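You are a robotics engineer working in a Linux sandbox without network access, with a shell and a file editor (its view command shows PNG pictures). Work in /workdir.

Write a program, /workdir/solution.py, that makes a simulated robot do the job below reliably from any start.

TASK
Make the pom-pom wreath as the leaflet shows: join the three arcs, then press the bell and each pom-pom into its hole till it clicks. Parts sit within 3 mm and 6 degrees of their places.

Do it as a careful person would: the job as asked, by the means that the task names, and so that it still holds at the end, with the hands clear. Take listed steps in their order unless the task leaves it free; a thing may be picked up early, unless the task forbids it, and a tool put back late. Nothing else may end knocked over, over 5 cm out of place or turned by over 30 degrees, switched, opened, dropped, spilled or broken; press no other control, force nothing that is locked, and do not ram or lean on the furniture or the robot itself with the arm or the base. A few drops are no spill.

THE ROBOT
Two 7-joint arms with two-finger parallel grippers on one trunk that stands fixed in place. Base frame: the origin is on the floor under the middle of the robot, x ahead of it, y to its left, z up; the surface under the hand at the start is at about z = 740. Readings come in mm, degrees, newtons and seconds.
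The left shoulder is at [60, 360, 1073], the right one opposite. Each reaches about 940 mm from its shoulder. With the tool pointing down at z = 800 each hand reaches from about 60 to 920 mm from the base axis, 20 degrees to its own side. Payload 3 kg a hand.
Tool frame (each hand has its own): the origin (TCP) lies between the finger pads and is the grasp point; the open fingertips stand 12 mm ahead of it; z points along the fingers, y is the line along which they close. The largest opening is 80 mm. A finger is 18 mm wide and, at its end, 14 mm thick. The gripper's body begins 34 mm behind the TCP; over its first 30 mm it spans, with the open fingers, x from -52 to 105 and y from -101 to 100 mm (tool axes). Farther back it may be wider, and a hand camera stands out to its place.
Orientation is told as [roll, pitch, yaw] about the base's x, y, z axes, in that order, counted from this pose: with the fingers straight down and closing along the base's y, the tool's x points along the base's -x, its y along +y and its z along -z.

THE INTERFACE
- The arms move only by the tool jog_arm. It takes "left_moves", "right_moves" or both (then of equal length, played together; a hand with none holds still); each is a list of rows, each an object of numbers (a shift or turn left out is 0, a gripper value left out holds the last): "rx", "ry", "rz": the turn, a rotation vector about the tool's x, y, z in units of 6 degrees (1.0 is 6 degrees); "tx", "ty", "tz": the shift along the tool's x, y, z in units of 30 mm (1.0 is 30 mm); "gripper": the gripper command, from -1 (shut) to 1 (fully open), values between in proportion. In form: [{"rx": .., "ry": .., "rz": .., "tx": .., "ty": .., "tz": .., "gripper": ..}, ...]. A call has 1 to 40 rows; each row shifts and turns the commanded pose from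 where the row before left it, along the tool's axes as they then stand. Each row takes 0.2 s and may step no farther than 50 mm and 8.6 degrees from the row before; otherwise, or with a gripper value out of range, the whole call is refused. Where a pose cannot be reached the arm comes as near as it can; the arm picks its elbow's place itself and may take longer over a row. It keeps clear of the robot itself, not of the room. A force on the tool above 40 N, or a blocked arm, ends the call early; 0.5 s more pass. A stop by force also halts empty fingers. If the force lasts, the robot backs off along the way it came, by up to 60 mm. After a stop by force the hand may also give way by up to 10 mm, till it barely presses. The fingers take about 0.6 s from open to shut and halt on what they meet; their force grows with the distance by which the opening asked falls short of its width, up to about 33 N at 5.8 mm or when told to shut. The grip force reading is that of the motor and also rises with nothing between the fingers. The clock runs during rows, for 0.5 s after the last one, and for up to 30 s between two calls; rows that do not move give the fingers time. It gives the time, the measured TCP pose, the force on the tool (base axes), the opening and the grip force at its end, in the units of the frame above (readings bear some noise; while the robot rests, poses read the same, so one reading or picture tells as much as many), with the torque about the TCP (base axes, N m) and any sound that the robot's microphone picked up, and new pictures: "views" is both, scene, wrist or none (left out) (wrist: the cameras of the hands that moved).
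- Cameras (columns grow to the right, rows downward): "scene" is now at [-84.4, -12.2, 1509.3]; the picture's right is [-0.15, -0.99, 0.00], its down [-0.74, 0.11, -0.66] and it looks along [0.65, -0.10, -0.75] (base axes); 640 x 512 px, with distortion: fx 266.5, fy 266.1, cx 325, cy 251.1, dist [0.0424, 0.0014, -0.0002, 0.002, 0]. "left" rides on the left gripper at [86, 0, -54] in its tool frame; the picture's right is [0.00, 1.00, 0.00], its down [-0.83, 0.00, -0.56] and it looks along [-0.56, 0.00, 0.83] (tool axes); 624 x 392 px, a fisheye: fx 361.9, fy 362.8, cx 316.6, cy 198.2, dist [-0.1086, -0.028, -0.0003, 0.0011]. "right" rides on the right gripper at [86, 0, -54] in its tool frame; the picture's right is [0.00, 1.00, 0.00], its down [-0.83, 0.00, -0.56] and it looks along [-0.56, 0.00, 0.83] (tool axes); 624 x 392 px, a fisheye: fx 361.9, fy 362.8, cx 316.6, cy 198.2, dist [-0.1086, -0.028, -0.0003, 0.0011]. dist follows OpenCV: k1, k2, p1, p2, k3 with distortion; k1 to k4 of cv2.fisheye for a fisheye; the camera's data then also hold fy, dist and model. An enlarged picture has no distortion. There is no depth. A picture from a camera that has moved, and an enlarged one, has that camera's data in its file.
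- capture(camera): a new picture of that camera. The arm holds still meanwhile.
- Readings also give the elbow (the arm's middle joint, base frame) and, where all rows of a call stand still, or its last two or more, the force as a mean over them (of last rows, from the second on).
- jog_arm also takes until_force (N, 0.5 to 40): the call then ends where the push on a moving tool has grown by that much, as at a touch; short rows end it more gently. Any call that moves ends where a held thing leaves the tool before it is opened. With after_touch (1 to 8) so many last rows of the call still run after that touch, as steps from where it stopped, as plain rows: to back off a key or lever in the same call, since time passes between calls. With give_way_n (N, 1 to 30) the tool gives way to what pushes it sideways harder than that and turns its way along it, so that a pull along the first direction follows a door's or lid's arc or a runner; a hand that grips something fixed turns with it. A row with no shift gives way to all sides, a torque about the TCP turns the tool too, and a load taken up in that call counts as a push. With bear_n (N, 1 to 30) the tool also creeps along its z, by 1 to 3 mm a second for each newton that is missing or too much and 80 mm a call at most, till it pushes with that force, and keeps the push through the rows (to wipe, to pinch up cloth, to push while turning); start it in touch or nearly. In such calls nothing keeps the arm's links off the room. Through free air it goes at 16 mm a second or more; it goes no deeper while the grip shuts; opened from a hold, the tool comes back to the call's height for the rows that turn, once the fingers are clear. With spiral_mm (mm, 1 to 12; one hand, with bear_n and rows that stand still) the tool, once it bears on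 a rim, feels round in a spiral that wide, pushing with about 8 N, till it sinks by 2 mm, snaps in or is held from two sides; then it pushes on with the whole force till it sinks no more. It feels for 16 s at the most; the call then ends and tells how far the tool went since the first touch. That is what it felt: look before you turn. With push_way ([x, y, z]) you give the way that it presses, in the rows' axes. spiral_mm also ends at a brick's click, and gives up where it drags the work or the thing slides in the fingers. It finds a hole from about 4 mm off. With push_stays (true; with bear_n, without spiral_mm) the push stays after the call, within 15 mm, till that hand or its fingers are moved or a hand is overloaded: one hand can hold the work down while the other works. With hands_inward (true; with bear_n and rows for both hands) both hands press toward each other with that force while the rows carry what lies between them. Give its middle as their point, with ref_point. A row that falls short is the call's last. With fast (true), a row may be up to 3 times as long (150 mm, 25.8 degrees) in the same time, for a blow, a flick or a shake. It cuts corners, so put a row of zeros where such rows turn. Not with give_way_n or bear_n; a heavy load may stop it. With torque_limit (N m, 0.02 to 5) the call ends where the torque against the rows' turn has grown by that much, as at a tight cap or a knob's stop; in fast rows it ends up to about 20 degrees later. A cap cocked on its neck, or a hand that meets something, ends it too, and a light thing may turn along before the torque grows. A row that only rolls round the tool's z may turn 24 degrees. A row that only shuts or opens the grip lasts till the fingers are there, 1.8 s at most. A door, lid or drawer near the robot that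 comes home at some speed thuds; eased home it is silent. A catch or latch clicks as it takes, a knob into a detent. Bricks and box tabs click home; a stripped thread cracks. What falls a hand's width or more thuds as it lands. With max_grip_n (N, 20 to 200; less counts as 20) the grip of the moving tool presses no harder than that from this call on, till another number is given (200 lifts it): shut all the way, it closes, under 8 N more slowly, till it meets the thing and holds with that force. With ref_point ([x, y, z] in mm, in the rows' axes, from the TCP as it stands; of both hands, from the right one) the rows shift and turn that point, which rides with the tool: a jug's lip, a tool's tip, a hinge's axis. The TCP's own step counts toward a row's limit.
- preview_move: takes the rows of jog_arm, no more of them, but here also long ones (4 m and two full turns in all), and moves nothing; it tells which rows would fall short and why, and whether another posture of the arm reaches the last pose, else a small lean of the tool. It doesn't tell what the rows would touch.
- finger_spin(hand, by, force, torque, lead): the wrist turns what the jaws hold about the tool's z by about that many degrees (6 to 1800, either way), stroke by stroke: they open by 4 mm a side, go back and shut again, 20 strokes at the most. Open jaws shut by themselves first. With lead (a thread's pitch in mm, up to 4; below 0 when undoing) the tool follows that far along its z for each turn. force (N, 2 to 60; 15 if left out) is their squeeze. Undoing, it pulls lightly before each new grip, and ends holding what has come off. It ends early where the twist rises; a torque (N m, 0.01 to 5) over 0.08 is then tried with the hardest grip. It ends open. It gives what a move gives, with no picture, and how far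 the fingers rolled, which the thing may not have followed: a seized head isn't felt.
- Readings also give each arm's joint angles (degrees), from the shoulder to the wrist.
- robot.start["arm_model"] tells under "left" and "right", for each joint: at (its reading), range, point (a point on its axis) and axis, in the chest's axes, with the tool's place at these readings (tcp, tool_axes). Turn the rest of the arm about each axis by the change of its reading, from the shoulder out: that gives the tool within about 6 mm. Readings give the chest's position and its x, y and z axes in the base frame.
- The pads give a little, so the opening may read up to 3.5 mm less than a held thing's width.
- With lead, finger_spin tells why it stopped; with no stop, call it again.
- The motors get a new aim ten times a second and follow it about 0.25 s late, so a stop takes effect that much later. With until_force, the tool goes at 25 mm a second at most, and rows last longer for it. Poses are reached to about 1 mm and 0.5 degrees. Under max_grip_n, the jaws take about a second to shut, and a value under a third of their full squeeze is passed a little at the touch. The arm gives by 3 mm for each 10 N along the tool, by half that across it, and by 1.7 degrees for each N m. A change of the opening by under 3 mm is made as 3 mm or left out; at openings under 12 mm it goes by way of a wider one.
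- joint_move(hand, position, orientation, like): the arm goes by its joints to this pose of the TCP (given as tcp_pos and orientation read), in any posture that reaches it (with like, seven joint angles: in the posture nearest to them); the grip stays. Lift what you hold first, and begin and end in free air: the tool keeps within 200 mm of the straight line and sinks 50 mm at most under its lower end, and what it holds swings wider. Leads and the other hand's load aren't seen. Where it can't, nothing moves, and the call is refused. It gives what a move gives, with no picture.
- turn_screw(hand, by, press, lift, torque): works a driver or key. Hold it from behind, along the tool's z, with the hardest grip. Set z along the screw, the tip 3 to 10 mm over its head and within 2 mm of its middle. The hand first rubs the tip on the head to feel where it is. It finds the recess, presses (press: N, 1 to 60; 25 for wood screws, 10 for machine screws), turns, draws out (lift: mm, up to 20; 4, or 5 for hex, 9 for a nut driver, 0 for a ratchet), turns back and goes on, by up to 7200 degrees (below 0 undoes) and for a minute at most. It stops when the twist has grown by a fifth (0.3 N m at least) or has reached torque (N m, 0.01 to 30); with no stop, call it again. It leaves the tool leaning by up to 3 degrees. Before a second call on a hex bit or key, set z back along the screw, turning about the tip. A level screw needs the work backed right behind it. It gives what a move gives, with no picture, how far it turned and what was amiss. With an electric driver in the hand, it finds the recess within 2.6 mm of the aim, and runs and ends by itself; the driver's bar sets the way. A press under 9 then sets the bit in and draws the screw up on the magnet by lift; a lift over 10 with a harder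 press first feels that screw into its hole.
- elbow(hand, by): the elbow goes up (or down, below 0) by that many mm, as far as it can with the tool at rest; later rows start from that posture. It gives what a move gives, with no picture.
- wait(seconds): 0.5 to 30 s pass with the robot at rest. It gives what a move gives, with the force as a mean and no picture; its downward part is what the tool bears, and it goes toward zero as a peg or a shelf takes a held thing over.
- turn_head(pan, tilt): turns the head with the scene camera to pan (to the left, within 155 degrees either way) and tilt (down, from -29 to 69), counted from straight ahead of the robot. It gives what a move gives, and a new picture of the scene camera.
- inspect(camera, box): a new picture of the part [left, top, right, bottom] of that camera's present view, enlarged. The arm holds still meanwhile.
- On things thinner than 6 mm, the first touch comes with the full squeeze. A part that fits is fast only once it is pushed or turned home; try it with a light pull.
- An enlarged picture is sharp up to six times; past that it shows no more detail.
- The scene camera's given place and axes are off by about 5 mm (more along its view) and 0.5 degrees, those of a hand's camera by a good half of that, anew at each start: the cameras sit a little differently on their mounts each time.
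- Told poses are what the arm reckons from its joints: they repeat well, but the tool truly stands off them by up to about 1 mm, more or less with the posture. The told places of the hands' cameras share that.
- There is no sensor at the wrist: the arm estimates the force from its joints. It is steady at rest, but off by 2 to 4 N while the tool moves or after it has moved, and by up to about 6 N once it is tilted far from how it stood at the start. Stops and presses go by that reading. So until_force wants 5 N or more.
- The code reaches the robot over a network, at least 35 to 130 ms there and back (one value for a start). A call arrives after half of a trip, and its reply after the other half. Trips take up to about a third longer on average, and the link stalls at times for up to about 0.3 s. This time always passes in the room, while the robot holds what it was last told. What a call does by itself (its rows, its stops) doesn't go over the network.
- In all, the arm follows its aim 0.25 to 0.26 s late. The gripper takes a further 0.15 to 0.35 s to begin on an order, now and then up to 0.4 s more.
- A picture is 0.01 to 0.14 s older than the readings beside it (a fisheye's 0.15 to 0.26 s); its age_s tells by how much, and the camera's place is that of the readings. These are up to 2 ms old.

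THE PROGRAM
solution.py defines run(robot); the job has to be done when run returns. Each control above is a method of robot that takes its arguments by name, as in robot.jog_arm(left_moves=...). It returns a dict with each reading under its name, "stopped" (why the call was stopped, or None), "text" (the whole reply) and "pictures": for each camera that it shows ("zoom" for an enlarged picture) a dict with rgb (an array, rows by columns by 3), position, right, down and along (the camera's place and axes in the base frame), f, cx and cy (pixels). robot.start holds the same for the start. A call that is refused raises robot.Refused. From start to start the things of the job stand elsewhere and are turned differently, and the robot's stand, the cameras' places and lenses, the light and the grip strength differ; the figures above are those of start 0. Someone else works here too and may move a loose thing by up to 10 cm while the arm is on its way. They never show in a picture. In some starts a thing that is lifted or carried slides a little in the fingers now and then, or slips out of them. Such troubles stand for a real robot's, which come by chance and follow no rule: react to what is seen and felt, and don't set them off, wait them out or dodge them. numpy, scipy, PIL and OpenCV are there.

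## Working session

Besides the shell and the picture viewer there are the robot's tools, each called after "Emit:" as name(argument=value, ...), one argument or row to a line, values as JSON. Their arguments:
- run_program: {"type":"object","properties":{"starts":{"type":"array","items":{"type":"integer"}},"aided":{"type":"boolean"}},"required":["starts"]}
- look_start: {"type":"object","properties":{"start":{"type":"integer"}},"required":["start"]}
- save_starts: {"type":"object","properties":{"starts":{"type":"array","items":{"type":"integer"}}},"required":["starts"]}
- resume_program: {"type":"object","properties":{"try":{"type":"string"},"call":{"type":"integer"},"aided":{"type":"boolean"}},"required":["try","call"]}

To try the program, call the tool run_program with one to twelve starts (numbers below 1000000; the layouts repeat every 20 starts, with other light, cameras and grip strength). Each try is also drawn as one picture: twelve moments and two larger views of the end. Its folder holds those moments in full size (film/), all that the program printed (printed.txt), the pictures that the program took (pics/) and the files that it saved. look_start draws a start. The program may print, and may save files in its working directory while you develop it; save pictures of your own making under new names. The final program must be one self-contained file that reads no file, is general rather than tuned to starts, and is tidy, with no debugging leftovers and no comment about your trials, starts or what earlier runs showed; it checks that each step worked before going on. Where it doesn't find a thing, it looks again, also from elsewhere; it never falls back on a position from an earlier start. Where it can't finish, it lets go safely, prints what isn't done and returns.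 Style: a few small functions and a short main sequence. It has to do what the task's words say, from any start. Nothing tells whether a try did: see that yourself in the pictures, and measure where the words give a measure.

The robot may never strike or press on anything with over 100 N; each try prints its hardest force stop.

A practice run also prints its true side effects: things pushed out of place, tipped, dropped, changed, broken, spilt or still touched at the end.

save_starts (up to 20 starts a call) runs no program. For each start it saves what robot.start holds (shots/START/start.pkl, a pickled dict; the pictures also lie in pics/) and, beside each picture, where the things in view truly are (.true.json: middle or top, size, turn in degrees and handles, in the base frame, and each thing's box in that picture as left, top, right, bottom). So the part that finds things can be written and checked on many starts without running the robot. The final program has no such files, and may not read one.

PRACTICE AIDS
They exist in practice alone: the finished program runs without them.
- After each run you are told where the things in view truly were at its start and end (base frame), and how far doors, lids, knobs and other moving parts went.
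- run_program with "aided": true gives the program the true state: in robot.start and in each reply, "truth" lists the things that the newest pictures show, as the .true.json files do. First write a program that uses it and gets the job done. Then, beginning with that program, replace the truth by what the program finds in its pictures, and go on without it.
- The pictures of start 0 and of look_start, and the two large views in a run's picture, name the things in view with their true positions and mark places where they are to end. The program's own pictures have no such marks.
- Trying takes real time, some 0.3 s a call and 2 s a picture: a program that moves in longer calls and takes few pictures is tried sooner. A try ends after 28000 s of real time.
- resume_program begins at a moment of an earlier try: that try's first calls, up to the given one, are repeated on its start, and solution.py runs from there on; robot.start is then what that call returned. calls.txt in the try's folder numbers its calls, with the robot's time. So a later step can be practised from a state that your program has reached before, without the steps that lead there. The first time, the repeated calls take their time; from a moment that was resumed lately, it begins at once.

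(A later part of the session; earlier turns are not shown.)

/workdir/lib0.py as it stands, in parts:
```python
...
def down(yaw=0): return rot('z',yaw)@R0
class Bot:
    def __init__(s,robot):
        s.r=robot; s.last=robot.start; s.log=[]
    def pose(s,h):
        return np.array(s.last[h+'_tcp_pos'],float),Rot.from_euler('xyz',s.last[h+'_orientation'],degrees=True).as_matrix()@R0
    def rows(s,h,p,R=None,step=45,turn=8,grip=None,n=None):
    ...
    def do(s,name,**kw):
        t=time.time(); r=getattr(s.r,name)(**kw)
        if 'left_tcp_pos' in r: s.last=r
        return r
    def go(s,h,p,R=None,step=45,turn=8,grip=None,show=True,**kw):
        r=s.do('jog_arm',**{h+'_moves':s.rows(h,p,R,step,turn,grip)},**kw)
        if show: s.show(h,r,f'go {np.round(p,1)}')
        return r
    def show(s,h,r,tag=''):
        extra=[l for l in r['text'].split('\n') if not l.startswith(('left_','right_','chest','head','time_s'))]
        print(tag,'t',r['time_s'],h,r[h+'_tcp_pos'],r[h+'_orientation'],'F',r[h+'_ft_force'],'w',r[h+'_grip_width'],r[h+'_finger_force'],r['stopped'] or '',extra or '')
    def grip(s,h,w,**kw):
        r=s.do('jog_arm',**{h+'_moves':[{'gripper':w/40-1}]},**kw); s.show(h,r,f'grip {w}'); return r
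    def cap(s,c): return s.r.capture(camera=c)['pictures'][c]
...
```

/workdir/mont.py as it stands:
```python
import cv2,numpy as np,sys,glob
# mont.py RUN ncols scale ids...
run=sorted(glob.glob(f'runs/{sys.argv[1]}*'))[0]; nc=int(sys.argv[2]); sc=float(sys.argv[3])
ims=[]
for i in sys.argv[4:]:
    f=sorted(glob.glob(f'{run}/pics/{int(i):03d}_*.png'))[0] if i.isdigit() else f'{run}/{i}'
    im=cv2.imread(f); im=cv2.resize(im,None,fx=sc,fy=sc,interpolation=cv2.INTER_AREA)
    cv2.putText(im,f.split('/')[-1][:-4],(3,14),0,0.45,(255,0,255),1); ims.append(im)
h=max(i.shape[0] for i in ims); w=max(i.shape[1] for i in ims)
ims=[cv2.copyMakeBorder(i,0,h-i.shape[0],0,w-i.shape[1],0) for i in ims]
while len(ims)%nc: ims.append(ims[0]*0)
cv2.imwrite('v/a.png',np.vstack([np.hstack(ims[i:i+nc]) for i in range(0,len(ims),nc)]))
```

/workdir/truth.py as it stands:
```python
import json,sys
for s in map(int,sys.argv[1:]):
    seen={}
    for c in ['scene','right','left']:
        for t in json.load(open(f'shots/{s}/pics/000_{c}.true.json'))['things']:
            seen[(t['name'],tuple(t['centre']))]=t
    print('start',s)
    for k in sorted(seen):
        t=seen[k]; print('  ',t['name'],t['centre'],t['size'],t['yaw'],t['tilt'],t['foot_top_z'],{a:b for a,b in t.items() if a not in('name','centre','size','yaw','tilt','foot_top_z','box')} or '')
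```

View /workdir/v/b.png

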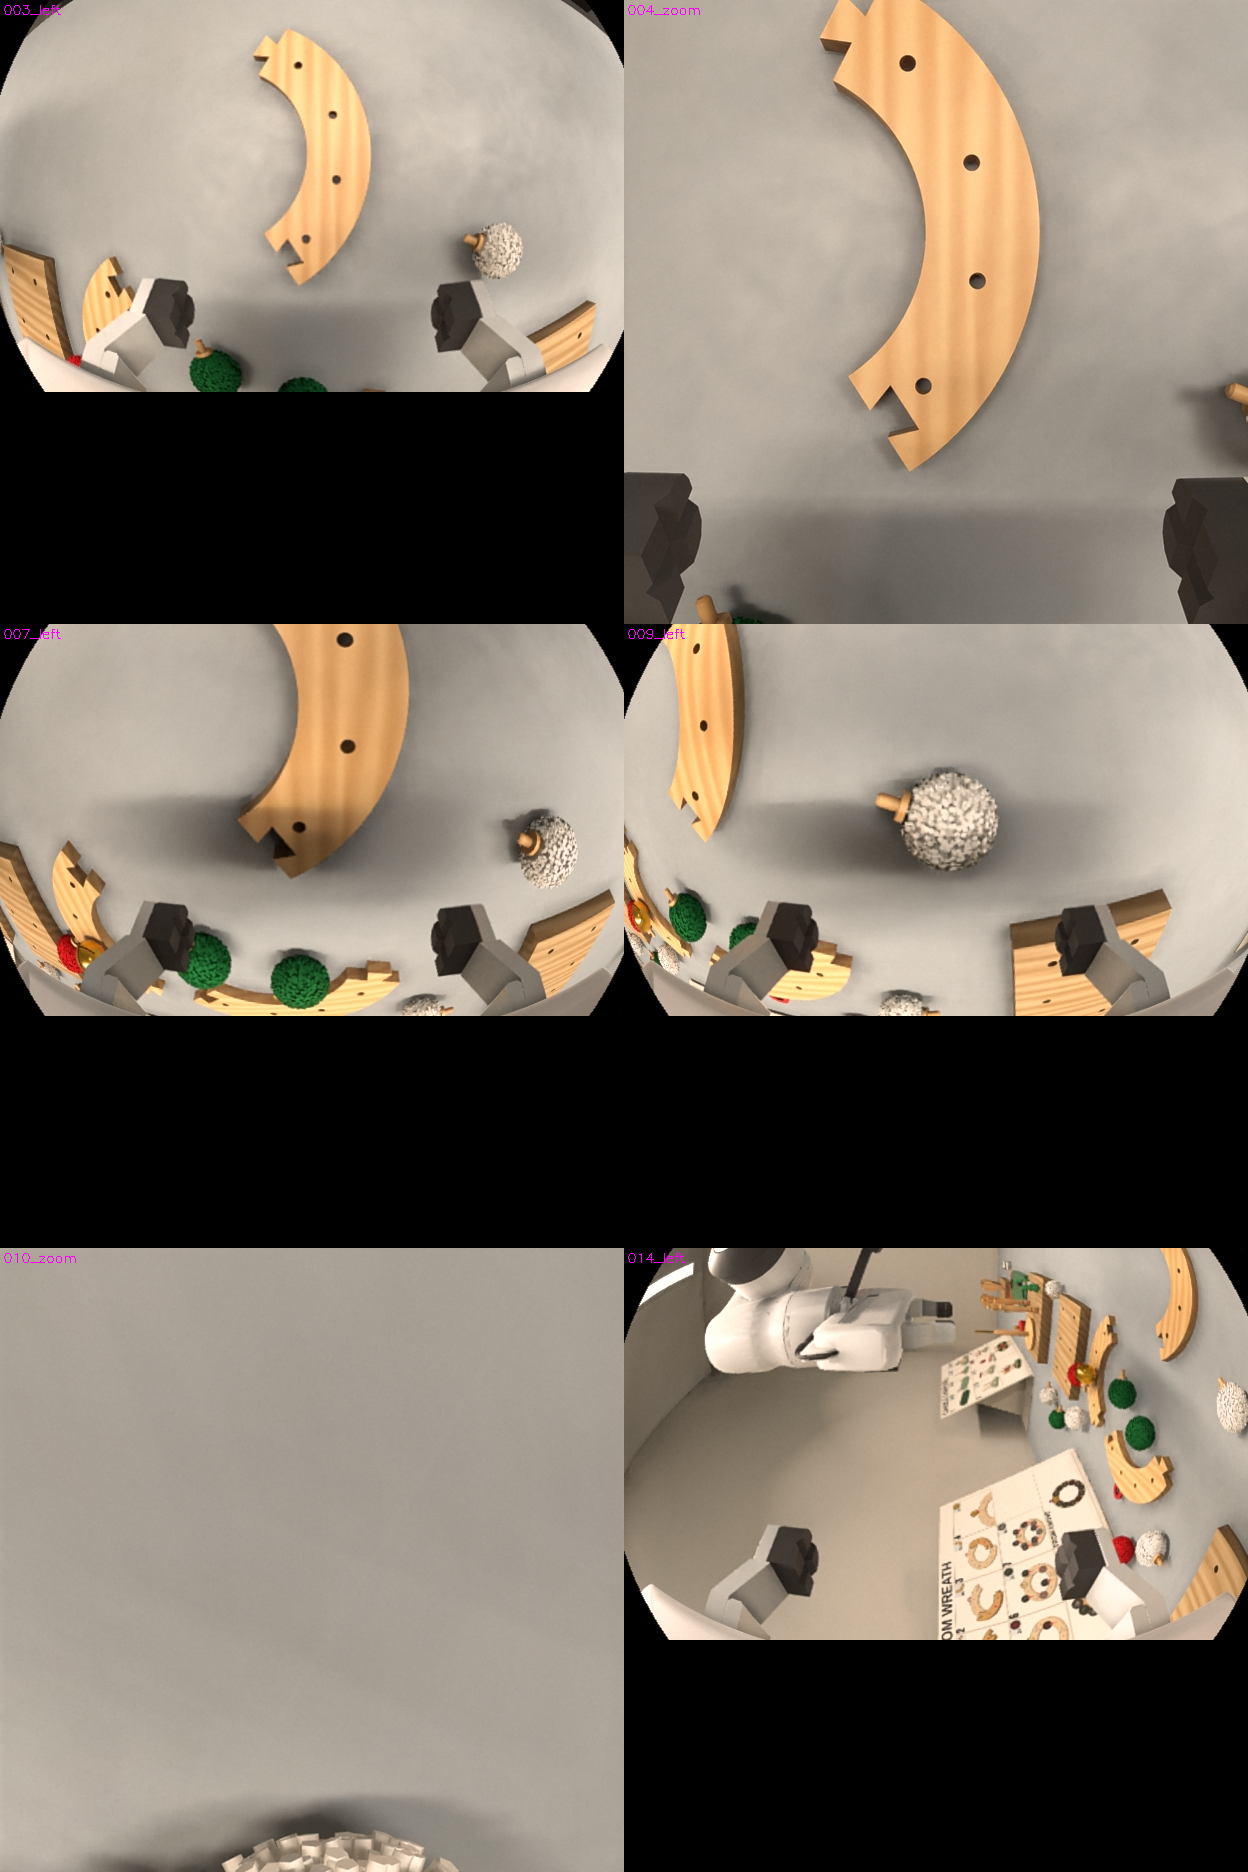

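View /workdir/v/a.png

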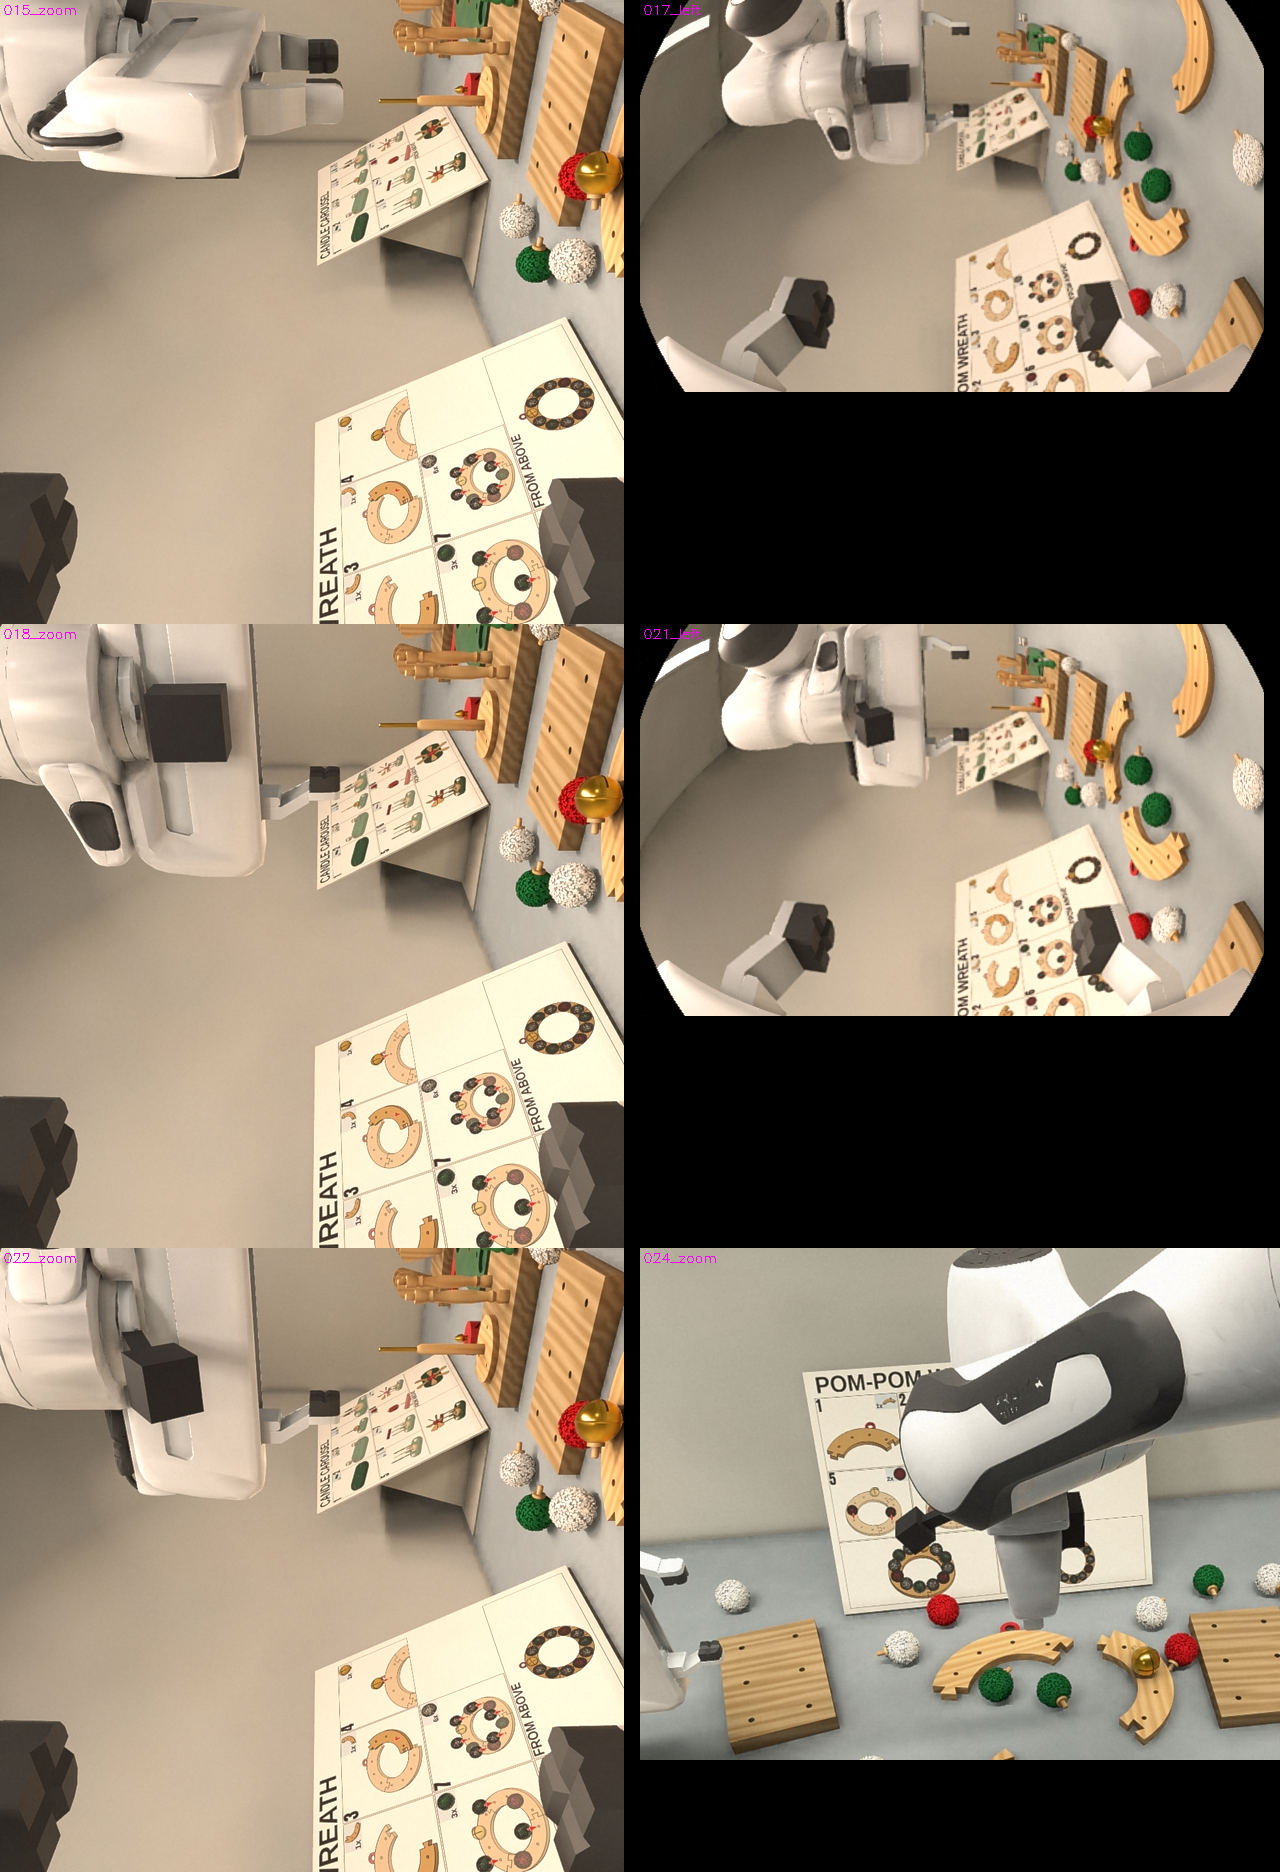

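```bash
cd /workdir; cat > camlib.py <<'E'
import numpy as np, cv2, json, glob
def load(f):
    c=json.load(open(f[:-4]+'.json')); c={k:(np.array(v,float) if isinstance(v,list) else v) for k,v in c.items()}
    c['rgb']=cv2.imread(f)[:,:,::-1].copy(); return c
def pic(run,i):
    return load(sorted(glob.glob(f'runs/{run:03d}_*/pics/{i:03d}_*.png'))[0])
def axes(c): return np.array([c['right'],c['down'],c['along']])
def project(c,P):
    P=np.asarray(P,float); q=(P-c['position'])@axes(c).T
    x,y,z=q[...,0],q[...,1],q[...,2]; m=c.get('model'); k=c.get('dist')
    if m=='fisheye':
        r=np.hypot(x,y)+1e-9; t=np.arctan2(r,z); td=t*(1+k[0]*t**2+k[1]*t**4+k[2]*t**6+k[3]*t**8); a,b=x/r*td,y/r*td
    else:
        a,b=x/z,y/z
        if m=='radial':
            r2=a*a+b*b; s=1+k[0]*r2+k[1]*r2**2+k[4]*r2**3
            a,b=a*s+2*k[2]*a*b+k[3]*(r2+2*a*a),b*s+k[2]*(r2+2*b*b)+2*k[3]*a*b
    return np.stack([c['f']*a+c['cx'],c.get('fy',c['f'])*b+c['cy']],-1)
def rays(c,uv):
    uv=np.asarray(uv,float); sh=uv.shape[:-1]; K=np.array([[c['f'],0,c['cx']],[0,c.get('fy',c['f']),c['cy']],[0,0,1]]); u=uv.reshape(-1,1,2)
    m=c.get('model')
    n=cv2.fisheye.undistortPoints(u,K,np.array(c['dist'])) if m=='fisheye' else cv2.undistortPoints(u,K,np.array(c['dist']) if m else None)
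    d=np.c_[n.reshape(-1,2),np.ones(len(n))]@axes(c); d/=np.linalg.norm(d,axis=1,keepdims=True)
    return d.reshape(*sh,3)
def onplane(c,uv,z):
    d=rays(c,uv); return c['position']+d*((z-c['position'][2])/d[...,2])[...,None]
def ortho(c,ctr,z,half,res):
    n=int(2*half/res); g=(np.arange(n)-(n-1)/2)*res
    X,Y=np.meshgrid(ctr[0]+g,ctr[1]-g); uv=project(c,np.stack([X,Y,X*0+z],-1)).astype(np.float32)
    return cv2.remap(c['rgb'],uv[...,0],uv[...,1],cv2.INTER_LINEAR)
E
cat runs/004_start0/pics/004_zoom.json runs/004_start0/pics/010_zoom.json runs/004_start0/pics/003_left.json; python3 -c "
from camlib import *
c=pic(4,4)
H=onplane(c,[[283.5,63.5],[347.5,162.5],[353.5,281],[299.5,386]],752)[:,:2]
print(H,np.linalg.norm(np.diff(H,axis=0),axis=1))
A=np.c_[2*H,np.ones(4)]; s=np.linalg.lstsq(A,(H**2).sum(1),rcond=None)[0]; C=s[:2]; print(C,np.sqrt(s[2]+C@C))
def pol(uv):
    p=onplane(c,uv,752)[:,:2]-C; return np.c_[np.hypot(*p.T),np.degrees(np.arctan2(p[:,1],p[:,0]))].round(2)
print(pol([[283.5,63.5],[347.5,162.5],[353.5,281],[299.5,386]]))
print(pol([[416,232],[302,232],[225,376],[246,410],[267,385],[295,430],[264,437],[286,471],[210,80],[228,42],[197,38]]))
c3=pic(4,3)
print(onplane(c3,[[298,65.5],[333,115],[336.5,180],[306,239]],752))
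"
```

```text
{"position": [498.6, -0.8, 994.4], "right": [0.0017, 1.0, -0.0041], "down": [1.0, -0.0017, 0.0047], "along": [0.0047, -0.0041, -1.0], "f": 639.8, "cx": 315.7, "cy": 313.3, "age_s": 0.191}{"position": [453.9, 130.9, 885.8], "right": [-0.0011, 1.0, 0.0029], "down": [0.8285, -0.0007, 0.56], "along": [0.56, 0.003, -0.8285], "f": 1441.4, "cx": 296.0, "cy": 781.3, "age_s": 0.193}{"position": [498.6, -1.2, 994.2], "right": [0.0025, 1.0, -0.0031], "down": [1.0, -0.0025, 0.0035], "along": [0.0035, -0.0031, -1.0], "f": 361.9, "cx": 316.6, "cy": 198.2, "fy": 362.8, "dist": [-0.1086, -0.028, -0.0003, 0.0011], "model": "fisheye", "age_s": 0.194}[[405.22928788 -13.81132062]
 [442.69972436  10.33669519]
 [487.53148434  12.54179153]
 [527.29087947  -7.98291414]] [44.57757595 44.88595718 44.74453089]
[469.17523664 -71.84399931] 86.34968894608473
[[ 86.35 137.78]
 [ 86.34 107.86]
 [ 86.36  77.73]
 [ 86.35  47.7 ]]
[[108.06  90.07]
 [ 64.92  90.2 ]
 [ 64.92  33.26]
 [ 80.08  32.95]
 [ 77.38  41.76]
 [ 97.24  39.71]
 [ 92.39  33.03]
 [107.75  33.  ]
 [ 65.22 152.42]
 [ 81.09 152.82]
 [ 77.91 161.04]]
[[405.03179227 -14.97595913 752.        ]
 [442.59260688   9.43238618 752.        ]
 [487.30507725  11.42597145 752.        ]
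 [526.84520184  -9.15994489 752.        ]]
```

```bash
cd /workdir
cat > exp.py <<'E'
def frame(x,z):
    x=np.array(x,float);z=np.array(z,float);x/=np.linalg.norm(x);z/=np.linalg.norm(z)
    return np.c_[x,np.cross(z,x),z]
def T(r,near,name='pom'):
    tr=r.get('truth')
    if isinstance(tr,dict): tr=tr.get('things',tr)
    c=[t for t in tr if name in t['name']]
    t=min(c,key=lambda t:np.linalg.norm(np.array(t['centre'])-near)); print('   truth',t['name'],t['centre'],t['yaw'],t['tilt']); return t
def zat(b,c,P,half=45):
    p=b.cap(c); q=(np.array(P)-p['position'])@np.array([p['right'],p['down'],p['along']]).T
    r=np.hypot(q[0],q[1]); t=np.arctan2(r,q[2]); t*=1-0.1086*t*t
    u,v=p['cx']+p['f']*t*q[0]/r,p['cy']+p['f']*t*q[1]/r
    return b.r.inspect(camera=c,box=[int(max(0,u-half)),int(max(0,v-half)),int(min(623,u+half)),int(min(391,v+half))])
def run(robot):
    b=Bot(robot)
    print(type(robot.start.get('truth')), str(robot.start.get('truth'))[:300])
    d=np.array([np.cos(np.radians(-111)),np.sin(np.radians(-111)),0]); c=np.array([539,131,760.])-6*d
    b.go('left',c+[0,0,70],down(-21)); b.do('wait',seconds=0.5); zat(b,'left',c+6*d,80)
    b.go('left',c+32*d+[0,0,50],down(69),grip=24)
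    b.go('left',c+32*d+[0,0,2],down(69),step=20); b.cap('left')
    b.grip('left',0); b.cap('left')
    b.go('left',c+32*d+[0,0,60],down(69),step=20)
    H=np.array([500,0,880.]); G=frame([0,1,-1],[0,-1,-1]); K=frame([0,-1,-1],[0,1,-1])
    b.go('left',H+32*G[:,0]+[0,50,30],down(-10))
    b.go('left',H+32*G[:,0]-2*G[:,2],G)
    b.go('right',H-90*K[:,2],K,grip=60)
    r=zat(b,'right',H,90); T(r,H)
    p=robot.preview_move(right_moves=b.rows('right',H,K,step=10)); print(p['text'])
    b.go('right',H,K,step=15,until_force=10); r=b.r.capture(camera='right'); T(r,H)
    r=b.r.inspect(camera='scene',box=[240,200,340,280])
    b.grip('right',0); r=b.r.capture(camera='right'); T(r,H)
    b.grip('left',30); r=b.r.capture(camera='left'); T(r,H)
    b.go('left',H+70*G[:,0]-30*G[:,2],G); r=b.r.capture(camera='left'); T(r,H)
    b.go('right',H-40*K[:,2],K); 
    b.go('left',[480,250,950],down(-90));
    b.go('right',[480,0,850],down(90)); r=b.r.capture(camera='right'); T(r,H)
    zat(b,'right',[480,0,835],100)
E
cat lib0.py exp.py > solution.py
```

```text
(no output)
```

Emit:
run_program(
  starts=[0],
  aided=true,
)

```text
start 0: the program ran to its end; ended at 34 s after 31 calls; force stops 0; side effects: wreath white1 is still touched; picture: runs/005_start0/film.png
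truly, at the start (base frame, mm): hanger arc middle [728.0, -17.0, 746.0], turned -73.0 degrees; wreath arc middle [468.0, -3.0, 746.0], turned 3.0 degrees; wreath arc middle [648.0, -185.0, 746.0], turned -179.0 degrees; big white pom-pom middle [539.0, 131.0, 760.0], turned -111.0 degrees; wreath bell middle [669.0, -192.0, 770.0], turned 21.0 degrees; big white pom-pom middle [743.0, 109.0, 760.0], turned 103.0 degrees; big green pom-pom middle [809.0, -313.0, 760.0], turned -179.0 degrees; big white pom-pom middle [767.0, -227.0, 760.0], turned -42.0 degrees; big red pom-pom middle [815.0, 50.0, 757.0], turned -101.0 degrees; big white pom-pom middle [887.0, 324.0, 757.0], turned 143.0 degrees; big green pom-pom middle [665.0, -14.0, 760.0], turned -37.0 degrees; big white pom-pom middle [566.0, -433.0, 760.0], turned -121.0 degrees; big red pom-pom middle [682.0, -241.0, 757.0], turned 106.0 degrees; big white pom-pom middle [798.0, -401.0, 760.0], turned -160.0 degrees; big green pom-pom middle [634.0, -80.0, 760.0], turned -160.0 degrees; pom-pom block middle [656.0, -329.0, 751.0], turned -91.0 degrees
truly, at the end (base frame, mm): hanger arc middle [728.0, -17.0, 746.0], turned -73.0 degrees; wreath arc middle [468.0, -3.0, 746.0], turned 3.0 degrees; wreath arc middle [648.0, -185.0, 746.0], turned -179.0 degrees; big white pom-pom middle [480.0, -1.0, 845.0], turned 90.0 degrees; wreath bell middle [669.0, -192.0, 770.0], turned 21.0 degrees; big white pom-pom middle [743.0, 109.0, 760.0], turned 103.0 degrees; big green pom-pom middle [809.0, -313.0, 760.0], turned -179.0 degrees; big white pom-pom middle [767.0, -227.0, 760.0], turned -42.0 degrees; big red pom-pom middle [815.0, 50.0, 757.0], turned -101.0 degrees; big white pom-pom middle [887.0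, 324.0, 757.0], turned 143.0 degrees; big green pom-pom middle [665.0, -14.0, 760.0], turned -37.0 degrees; big white pom-pom middle [566.0, -433.0, 760.0], turned -121.0 degrees; big red pom-pom middle [682.0, -241.0, 757.0], turned 106.0 degrees; big white pom-pom middle [798.0, -401.0, 760.0], turned -160.0 degrees; big green pom-pom middle [634.0, -80.0, 760.0], turned -160.0 degrees; pom-pom block middle [715.0, 256.0, 751.0], turned -79.0 degrees
 0.0, 68.8] F [0.3, -0.2, -2.0] w 24.4 0.1  ["left joints allow a turn about the tool's z of: [350.0, -60.0]"]
grip 0 t 9.0 left [529.4, 106.7, 762.5] [0.0, 0.0, 68.8] F [0.4, -0.2, -2.4] w 4.4 33.4  ["left joints allow a turn about the tool's z of: [350.0, -60.0]"]
go [529.7 106.7 820. ] t 10.3 left [529.6, 106.2, 819.5] [0.0, 0.0, 68.8] F [0.1, 0.4, -1.5] w 4.4 32.9  ["left joints allow a turn about the tool's z of: [350.0, -60.0]"]
go [500.   72.6 887.4] t 13.0 left [501.1, 72.7, 887.8] [0.0, 0.2, -9.6] F [0.6, -0.7, -1.6] w 4.4 33.2  ["left joints allow a turn about the tool's z of: [270.0, -100.0]"]
go [500.   24.  858.8] t 16.0 left [499.5, 24.4, 859.4] [-0.1, -45.1, -90.1] F [1.8, -0.9, -1.0] w 4.4 33.4  ["left joints allow a turn about the tool's z of: [180.0, -250.0]"]
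go [500.  -63.6 943.6] t 19.2 right [500.5, -63.4, 944.3] [-0.3, -45.2, 90.4] F [0.5, 0.7, -0.2] w 60.0 0.0  ["right joints allow a turn about the tool's z of: [240.0, -80.0]"]
   truth big white pom-pom [500.0, 4.0, 876.0] 89.0 45
every row is in reach
go [500.   0. 880.] t 23.9 right [499.6, -0.3, 879.8] [0.0, -44.7, 90.0] F [1.8, -0.2, 0.5] w 60.0 0.1  ["right joints allow a turn about the tool's z of: [250.0, -70.0]"]
   truth big white pom-pom [500.0, 4.0, 876.0] 89.0 45
grip 0 t 26.1 right [499.6, 0.4, 879.7] [0.0, -44.7, 89.6] F [2.5, 1.3, 2.1] w 39.2 33.3  ["right joints allow a turn about the tool's z of: [250.0, -70.0]"]
   truth big white pom-pom [499.0, 4.0, 876.0] 89.0 45
grip 30 t 27.5 left [499.6, 24.5, 859.0] [0.3, -45.0, -90.3] F [2.5, -1.8, -2.1] w 29.6 0.1  ["left joints allow a turn about the tool's z of: [180.0, -250.0]"]
   truth big white pom-pom [499.0, 4.0, 876.0] 89.0 45
go [500.   70.7 851.7] t 28.6 left [499.8, 69.7, 851.8] [-0.2, -44.9, -90.1] F [2.1, -2.7, -0.9] w 29.6 0.0  ["left joints allow a turn about the tool's z of: [180.0, -250.0]"]
   truth big white pom-pom [499.0, 4.0, 876.0] 89.0 45
go [500.  -28.3 908.3] t 29.6 right [499.8, -28.6, 907.7] [0.0, -45.1, 90.2] F [0.5, 1.5, 2.5] w 39.2 32.7  ["right joints allow a turn about the tool's z of: [240.0, -80.0]"]
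go [480 250 950] t 31.9 left [479.9, 249.9, 949.4] [0.2, 0.0, -89.7] F [0.7, -2.4, -2.0] w 29.6 0.1  ["left joints allow a turn about the tool's z of: [170.0, -190.0]"]
go [480   0 850] t 33.9 right [480.2, 0.1, 849.8] [0.3, -0.1, 89.8] F [1.7, -1.8, 0.7] w 39.2 32.8  ["right joints allow a turn about the tool's z of: [210.0, -200.0]"]
   truth big white pom-pom [479.0, -1.0, 845.0] 90.0 0
```

```bash
cd /workdir; ls runs/005*/pics/*.png | xargs -n1 basename | tr '\n' ' '
```

```text
000_left.png 000_right.png 000_scene.png 003_left.png 004_zoom.png 008_left.png 010_left.png 017_right.png 018_zoom.png 021_right.png 022_zoom.png 025_right.png 027_left.png 029_left.png 034_right.png 035_right.png 036_zoom.png 
```

```bash
cd /workdir; python3 mont.py 005 3 0.7 4 8 10 17 18 22 25 29 36; head -8 runs/005_start0/printed.txt | cut -c1-250
```

```text
<class 'list'> [{'name': 'hanger arc', 'centre': [728.0, -17.0, 746.0], 'size': [190.0, 100.0, 12.0], 'yaw': -73.0, 'tilt': 0, 'foot_top_z': [740.0, 752.0]}, {'name': 'wreath arc', 'centre': [468.0, -3.0, 746.0], 'size': [190.0, 81.0, 12.0], 'yaw': 3
go [541.2 136.6 830. ] t 1.9 left [541.4, 136.5, 829.8] [0.1, -0.1, -20.9] F [-0.6, -0.8, -1.6] w 80.0 0.1  ["left joints allow a turn about the tool's z of: [250.0, -150.0]"]
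go [529.7 106.7 810. ] t 6.4 left [529.9, 106.5, 809.3] [-0.1, 0.0, 69.0] F [0.5, -0.2, -1.4] w 24.4 0.1  ["left joints allow a turn about the tool's z of: [350.0, -60.0]"]
go [529.7 106.7 762. ] t 7.6 left [529.4, 106.4, 762.5] [0.0, 0.0, 68.8] F [0.3, -0.2, -2.0] w 24.4 0.1  ["left joints allow a turn about the tool's z of: [350.0, -60.0]"]
grip 0 t 9.0 left [529.4, 106.7, 762.5] [0.0, 0.0, 68.8] F [0.4, -0.2, -2.4] w 4.4 33.4  ["left joints allow a turn about the tool's z of: [350.0, -60.0]"]
go [529.7 106.7 820. ] t 10.3 left [529.6, 106.2, 819.5] [0.0, 0.0, 68.8] F [0.1, 0.4, -1.5] w 4.4 32.9  ["left joints allow a turn about the tool's z of: [350.0, -60.0]"]
go [500.   72.6 887.4] t 13.0 left [501.1, 72.7, 887.8] [0.0, 0.2, -9.6] F [0.6, -0.7, -1.6] w 4.4 33.2  ["left joints allow a turn about the tool's z of: [270.0, -100.0]"]
go [500.   24.  858.8] t 16.0 left [499.5, 24.4, 859.4] [-0.1, -45.1, -90.1] F [1.8, -0.9, -1.0] w 4.4 33.4  ["left joints allow a turn about the tool's z of: [180.0, -250.0]"]
```

View /workdir/v/a.png

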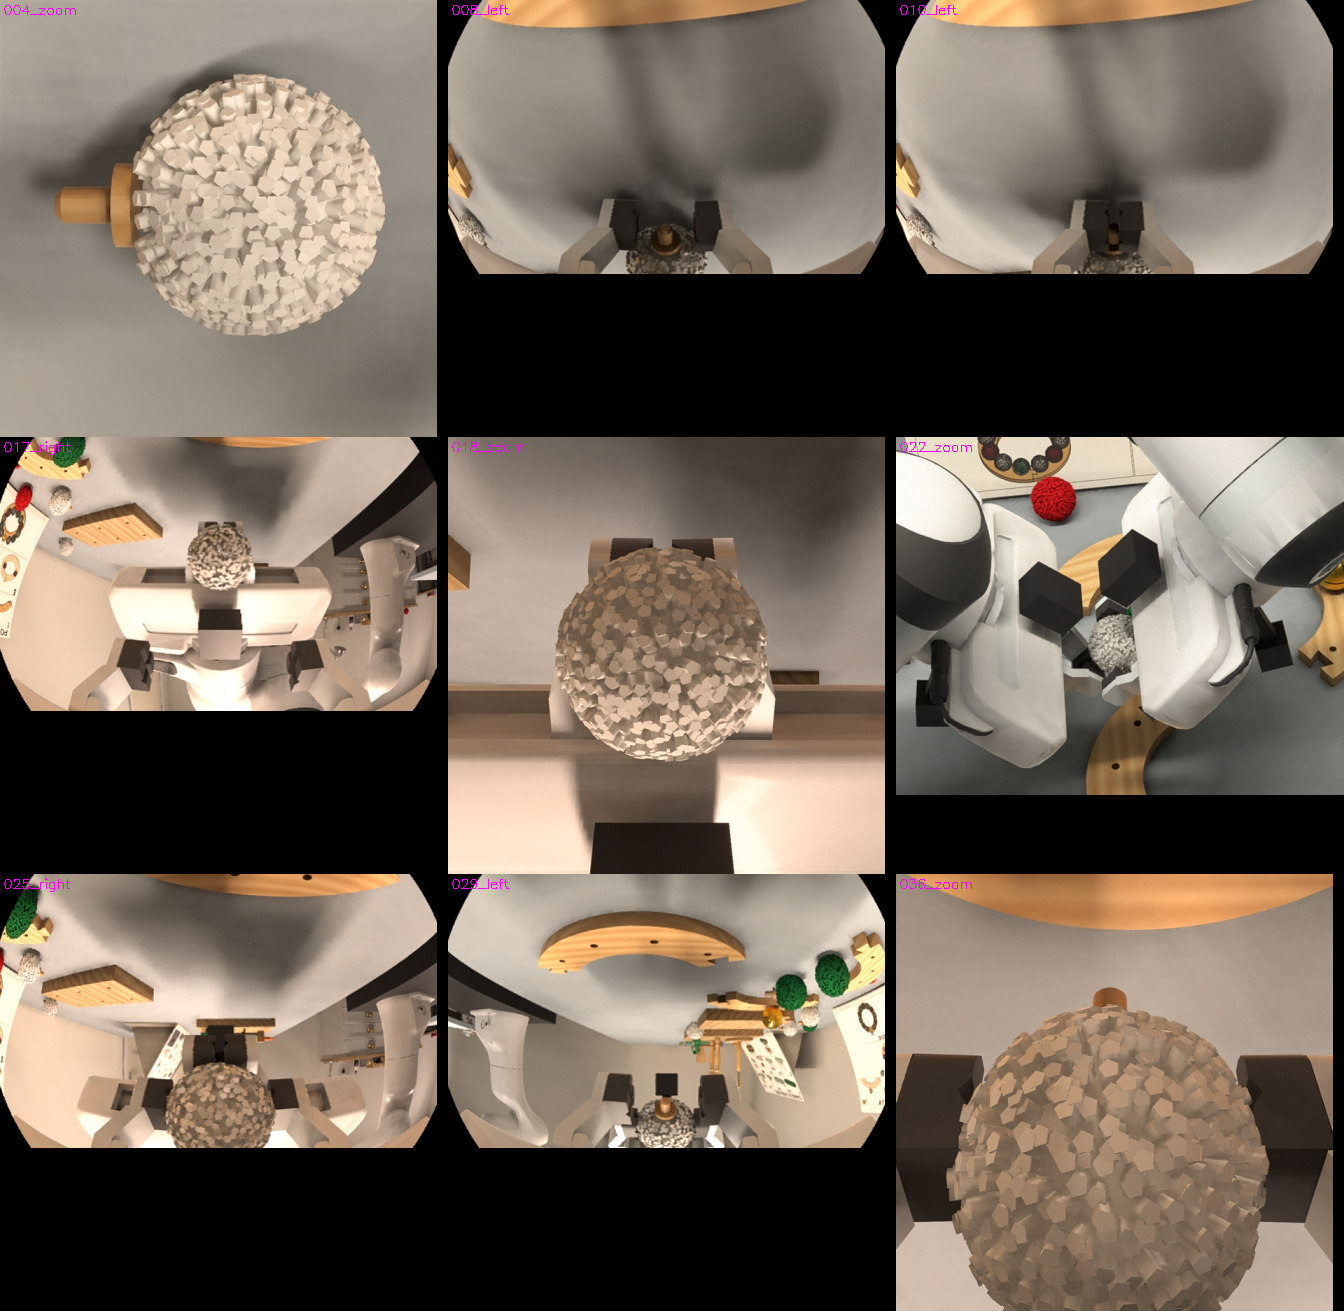

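```bash
cd /workdir
python3 - <<'E'
s=open('lib0.py').read()
s=s.replace("if not l.startswith(('left_','right_','chest','head','time_s'))]","if not l.startswith(('left_','right_','chest','head','time_s')) and 'joints allow' not in l]")
s=s.replace("s.last=r\n        return r","s.last=r\n        s.dt=time.time()-t\n        return r").replace("print(tag,'t',","print(tag,'wall %.1f'%s.dt,'t',")
s+='''
def frame(x,z):
    x=np.array(x,float);z=np.array(z,float);x/=np.linalg.norm(x);z/=np.linalg.norm(z)
    return np.c_[x,np.cross(z,x),z]
def T(r,near,name='pom'):
    c=[t for t in r['truth'] if name in t['name']]
    t=min(c,key=lambda t:np.linalg.norm(np.array(t['centre'])-near)); print('   truth',t['name'],t['centre'],t['yaw'],t['tilt']); return t
def zat(b,c,P,half=45):
    p=b.cap(c); q=(np.array(P)-p['position'])@np.array([p['right'],p['down'],p['along']]).T
    r=np.hypot(q[0],q[1]); t=np.arctan2(r,q[2]); t*=1-0.1086*t*t
    u,v=p['cx']+p['f']*t*q[0]/r,p['cy']+p['f']*t*q[1]/r
    return b.r.inspect(camera=c,box=[int(max(0,u-half)),int(max(0,v-half)),int(min(623,u+half)),int(min(391,v+half))])
def u(a): return np.array([np.cos(np.radians(a)),np.sin(np.radians(a)),0])
'''
open('lib0.py','w').write(s)
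E
cat > exp.py <<'E'
def run(robot):
    b=Bot(robot)
    h=np.array([490.6,14.2,0])
    b.go('right',h+[0,0,790],down(90),step=20)
    b.show('right',b.do('wait',seconds=0.5),'wait')
    b.show('right',b.do('wait',seconds=2),'wait')
    t=time.time(); r=b.r.capture(camera='right'); print('cap',time.time()-t); T(r,h+[0,0,780])
    t=time.time(); r=b.r.inspect(camera='right',box=[270,200,360,290]); print('zoom',time.time()-t)
    for i in range(14):
        r=b.do('jog_arm',right_moves=[{'tz':1.5/30}]); b.show('right',r,'step')
    r=b.r.capture(camera='right'); T(r,h+[0,0,780]); T(r,h+[0,0,746],'arc')
    b.grip('right',60)
    b.go('right',h+[0,0,830],down(90))
    r=b.r.capture(camera='right'); T(r,h+[0,0,780])
    zat(b,'right',h+[0,0,765],60)
E
cat lib0.py exp.py > solution.py
```

```text
(no output)
```

Emit:
resume_program(
  try="005_start0",
  call=31,
  aided=true,
)

```text
start 0: the program ran to its end; ended at 55 s after 25 calls; force stops 0; side effects: none; picture: runs/006_start0/film.png
truly, at the start (base frame, mm): hanger arc middle [728.0, -17.0, 746.0], turned -73.0 degrees; wreath arc middle [468.0, -3.0, 746.0], turned 3.0 degrees; wreath arc middle [648.0, -185.0, 746.0], turned -179.0 degrees; big white pom-pom middle [539.0, 131.0, 760.0], turned -111.0 degrees; wreath bell middle [669.0, -192.0, 770.0], turned 21.0 degrees; big white pom-pom middle [743.0, 109.0, 760.0], turned 103.0 degrees; big green pom-pom middle [809.0, -313.0, 760.0], turned -179.0 degrees; big white pom-pom middle [767.0, -227.0, 760.0], turned -42.0 degrees; big red pom-pom middle [815.0, 50.0, 757.0], turned -101.0 degrees; big white pom-pom middle [887.0, 324.0, 757.0], turned 143.0 degrees; big green pom-pom middle [665.0, -14.0, 760.0], turned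 -37.0 degrees; big white pom-pom middle [566.0, -433.0, 760.0], turned -121.0 degrees; big red pom-pom middle [682.0, -241.0, 757.0], turned 106.0 degrees; big white pom-pom middle [798.0, -401.0, 760.0], turned -160.0 degrees; big green pom-pom middle [634.0, -80.0, 760.0], turned -160.0 degrees; pom-pom block middle [656.0, -329.0, 751.0], turned -91.0 degrees
truly, at the end (base frame, mm): hanger arc middle [728.0, -17.0, 746.0], turned -73.0 degrees; wreath arc middle [468.0, -3.0, 746.0], turned 3.0 degrees; wreath arc middle [648.0, -185.0, 746.0], turned -179.0 degrees; big white pom-pom middle [491.0, 13.0, 768.0], turned 90.0 degrees; wreath bell middle [669.0, -192.0, 770.0], turned 21.0 degrees; big white pom-pom middle [743.0, 109.0, 760.0], turned 103.0 degrees; big green pom-pom middle [809.0, -313.0, 760.0], turned -179.0 degrees; big white pom-pom middle [767.0, -227.0, 760.0], turned -42.0 degrees; big red pom-pom middle [815.0, 50.0, 757.0], turned -101.0 degrees; big white pom-pom middle [887.0, 324.0, 757.0], turned 143.0 degrees; big green pom-pom middle [665.0, -14.0, 760.0], turned -37.0 degrees; big white pom-pom middle [566.0, -433.0, 760.0], turned -121.0 degrees; big red pom-pom middle [682.0, -241.0, 757.0], turned 106.0 degrees; big white pom-pom middle [798.0, -401.0, 760.0], turned -160.0 degrees; big green pom-pom middle [634.0, -80.0, 760.0], turned -160.0 degrees; pom-pom block middle [715.0, 256.0, 751.0], turned -79.0 degrees
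go [490.6  14.2 790. ] wall 1.9 t 35.7 right [491.2, 14.2, 790.0] [-0.1, 0.1, 90.2] F [0.5, 0.7, 0.5] w 39.2 32.9  
wait wall 1.2 t 36.8 right [491.1, 14.2, 790.1] [-0.1, 0.1, 90.2] F [0.6, 0.8, 0.3] w 39.2 32.6  
wait wall 2.8 t 39.4 right [491.1, 14.2, 790.1] [-0.1, 0.1, 90.2] F [0.6, 0.8, 0.4] w 39.2 32.5  
cap 2.209813356399536
   truth big white pom-pom [491.0, 13.0, 785.0] 90.0 0
zoom 1.339181900024414
step wall 0.9 t 40.5 right [491.0, 14.2, 788.7] [-0.1, 0.1, 90.2] F [0.8, 1.3, -1.2] w 39.2 32.4  
step wall 0.8 t 41.4 right [491.2, 14.3, 787.4] [-0.1, 0.1, 90.2] F [-0.5, 2.0, 0.6] w 39.2 33.1  
step wall 0.8 t 42.2 right [491.1, 14.3, 785.8] [-0.1, 0.1, 90.2] F [-0.3, 0.6, 1.7] w 39.2 33.1  
step wall 0.9 t 43.0 right [491.0, 14.4, 784.2] [-0.1, 0.1, 90.2] F [-0.7, -0.9, 1.2] w 39.2 32.9  
step wall 0.8 t 43.9 right [491.3, 14.4, 782.8] [-0.1, 0.1, 90.2] F [0.6, -1.2, -1.0] w 39.2 32.7  
step wall 1.3 t 44.9 right [490.9, 13.4, 780.9] [-0.1, 0.1, 90.2] F [0.4, 1.8, 0.9] w 39.2 33.6  
step wall 1.6 t 45.7 right [490.8, 13.5, 779.7] [-0.1, 0.1, 90.2] F [1.9, -1.2, -0.3] w 39.2 33.0  
step wall 1.0 t 46.6 right [490.8, 13.8, 778.6] [-0.1, 0.1, 90.2] F [3.2, 0.0, 3.4] w 39.2 33.0  
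step wall 1.0 t 47.4 right [490.9, 13.5, 776.9] [-0.1, 0.1, 90.2] F [1.8, 0.9, 1.7] w 39.2 33.0  
step wall 1.0 t 48.2 right [490.8, 13.6, 774.7] [-0.1, 0.1, 90.2] F [-0.3, 0.6, 1.4] w 39.2 33.4  
step wall 0.9 t 49.1 right [490.8, 13.7, 773.7] [-0.1, 0.1, 90.2] F [1.4, -0.2, 0.5] w 39.2 32.6  
step wall 1.0 t 49.9 right [491.1, 13.7, 773.1] [-0.1, 0.1, 90.2] F [2.1, -2.0, 2.2] w 39.2 33.3  
step wall 1.9 t 50.8 right [491.2, 13.7, 773.1] [-0.1, 0.1, 90.2] F [1.5, -2.9, 5.4] w 39.2 33.3  
step wall 1.4 t 51.6 right [491.4, 14.0, 773.0] [-0.1, 0.0, 90.2] F [0.6, -3.6, 9.7] w 39.2 33.2  
   truth big white pom-pom [491.0, 13.0, 768.0] 90.0 0
   truth wreath arc [468.0, -3.0, 746.0] 3.0 0
grip 60 wall 2.9 t 53.6 right [491.3, 13.9, 773.0] [-0.1, 0.1, 90.2] F [2.4, -1.4, -0.4] w 60.0 0.1  
go [490.6  14.2 830. ] wall 0.9 t 54.6 right [489.6, 13.8, 826.4] [-0.1, 0.1, 90.2] F [1.0, 0.9, -0.3] w 60.0 0.0  
   truth big white pom-pom [491.0, 13.0, 768.0] 90.0 0
```

```bash
cd /workdir; ls runs/006*/pics/*.png | xargs -n1 basename | tr '\n' ' '; head -12 runs/006*/printed.txt
```

```text
037_zoom.png 042_right.png 043_zoom.png 060_right.png 063_right.png 064_right.png 065_zoom.png go [490.6  14.2 790. ] wall 1.9 t 35.7 right [491.2, 14.2, 790.0] [-0.1, 0.1, 90.2] F [0.5, 0.7, 0.5] w 39.2 32.9  
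wait wall 1.2 t 36.8 right [491.1, 14.2, 790.1] [-0.1, 0.1, 90.2] F [0.6, 0.8, 0.3] w 39.2 32.6  
wait wall 2.8 t 39.4 right [491.1, 14.2, 790.1] [-0.1, 0.1, 90.2] F [0.6, 0.8, 0.4] w 39.2 32.5  
cap 2.209813356399536
   truth big white pom-pom [491.0, 13.0, 785.0] 90.0 0
zoom 1.339181900024414
step wall 0.9 t 40.5 right [491.0, 14.2, 788.7] [-0.1, 0.1, 90.2] F [0.8, 1.3, -1.2] w 39.2 32.4  
step wall 0.8 t 41.4 right [491.2, 14.3, 787.4] [-0.1, 0.1, 90.2] F [-0.5, 2.0, 0.6] w 39.2 33.1  
step wall 0.8 t 42.2 right [491.1, 14.3, 785.8] [-0.1, 0.1, 90.2] F [-0.3, 0.6, 1.7] w 39.2 33.1  
step wall 0.9 t 43.0 right [491.0, 14.4, 784.2] [-0.1, 0.1, 90.2] F [-0.7, -0.9, 1.2] w 39.2 32.9  
step wall 0.8 t 43.9 right [491.3, 14.4, 782.8] [-0.1, 0.1, 90.2] F [0.6, -1.2, -1.0] w 39.2 32.7  
step wall 1.3 t 44.9 right [490.9, 13.4, 780.9] [-0.1, 0.1, 90.2] F [0.4, 1.8, 0.9] w 39.2 33.6  
```

```bash
cd /workdir; cat runs/006*/calls.txt | tail -12; cat > exp.py <<'E'
def run(robot):
    b=Bot(robot)
    h=np.array([490.6,14.2,0])
    print(list(robot.start.keys()))
    for i in range(5):
        r=b.do('jog_arm',right_moves=[{'tz':1.5/30}]); b.show('right',r,'step')
    print(r['text']); print(r.keys())
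    r=b.r.capture(camera='right'); T(r,h+[0,0,780]); T(r,h+[0,0,746],'arc')
    r=b.do('jog_arm',right_moves=[{'tz':-10/30}]*3); b.show('right',r,'lift')
    r=b.r.capture(camera='right'); T(r,h+[0,0,780]); T(r,h+[0,0,746],'arc')
E
cat lib0.py exp.py > solution.py
```

```text
45 47.4 s jog_arm
46 48.2 s jog_arm
47 49.1 s jog_arm
48 49.9 s jog_arm
49 50.8 s jog_arm
50 51.6 s jog_arm
51 51.7 s capture
52 53.6 s jog_arm
53 54.6 s jog_arm
54 54.8 s capture
55 54.9 s capture
56 55.0 s inspect
```

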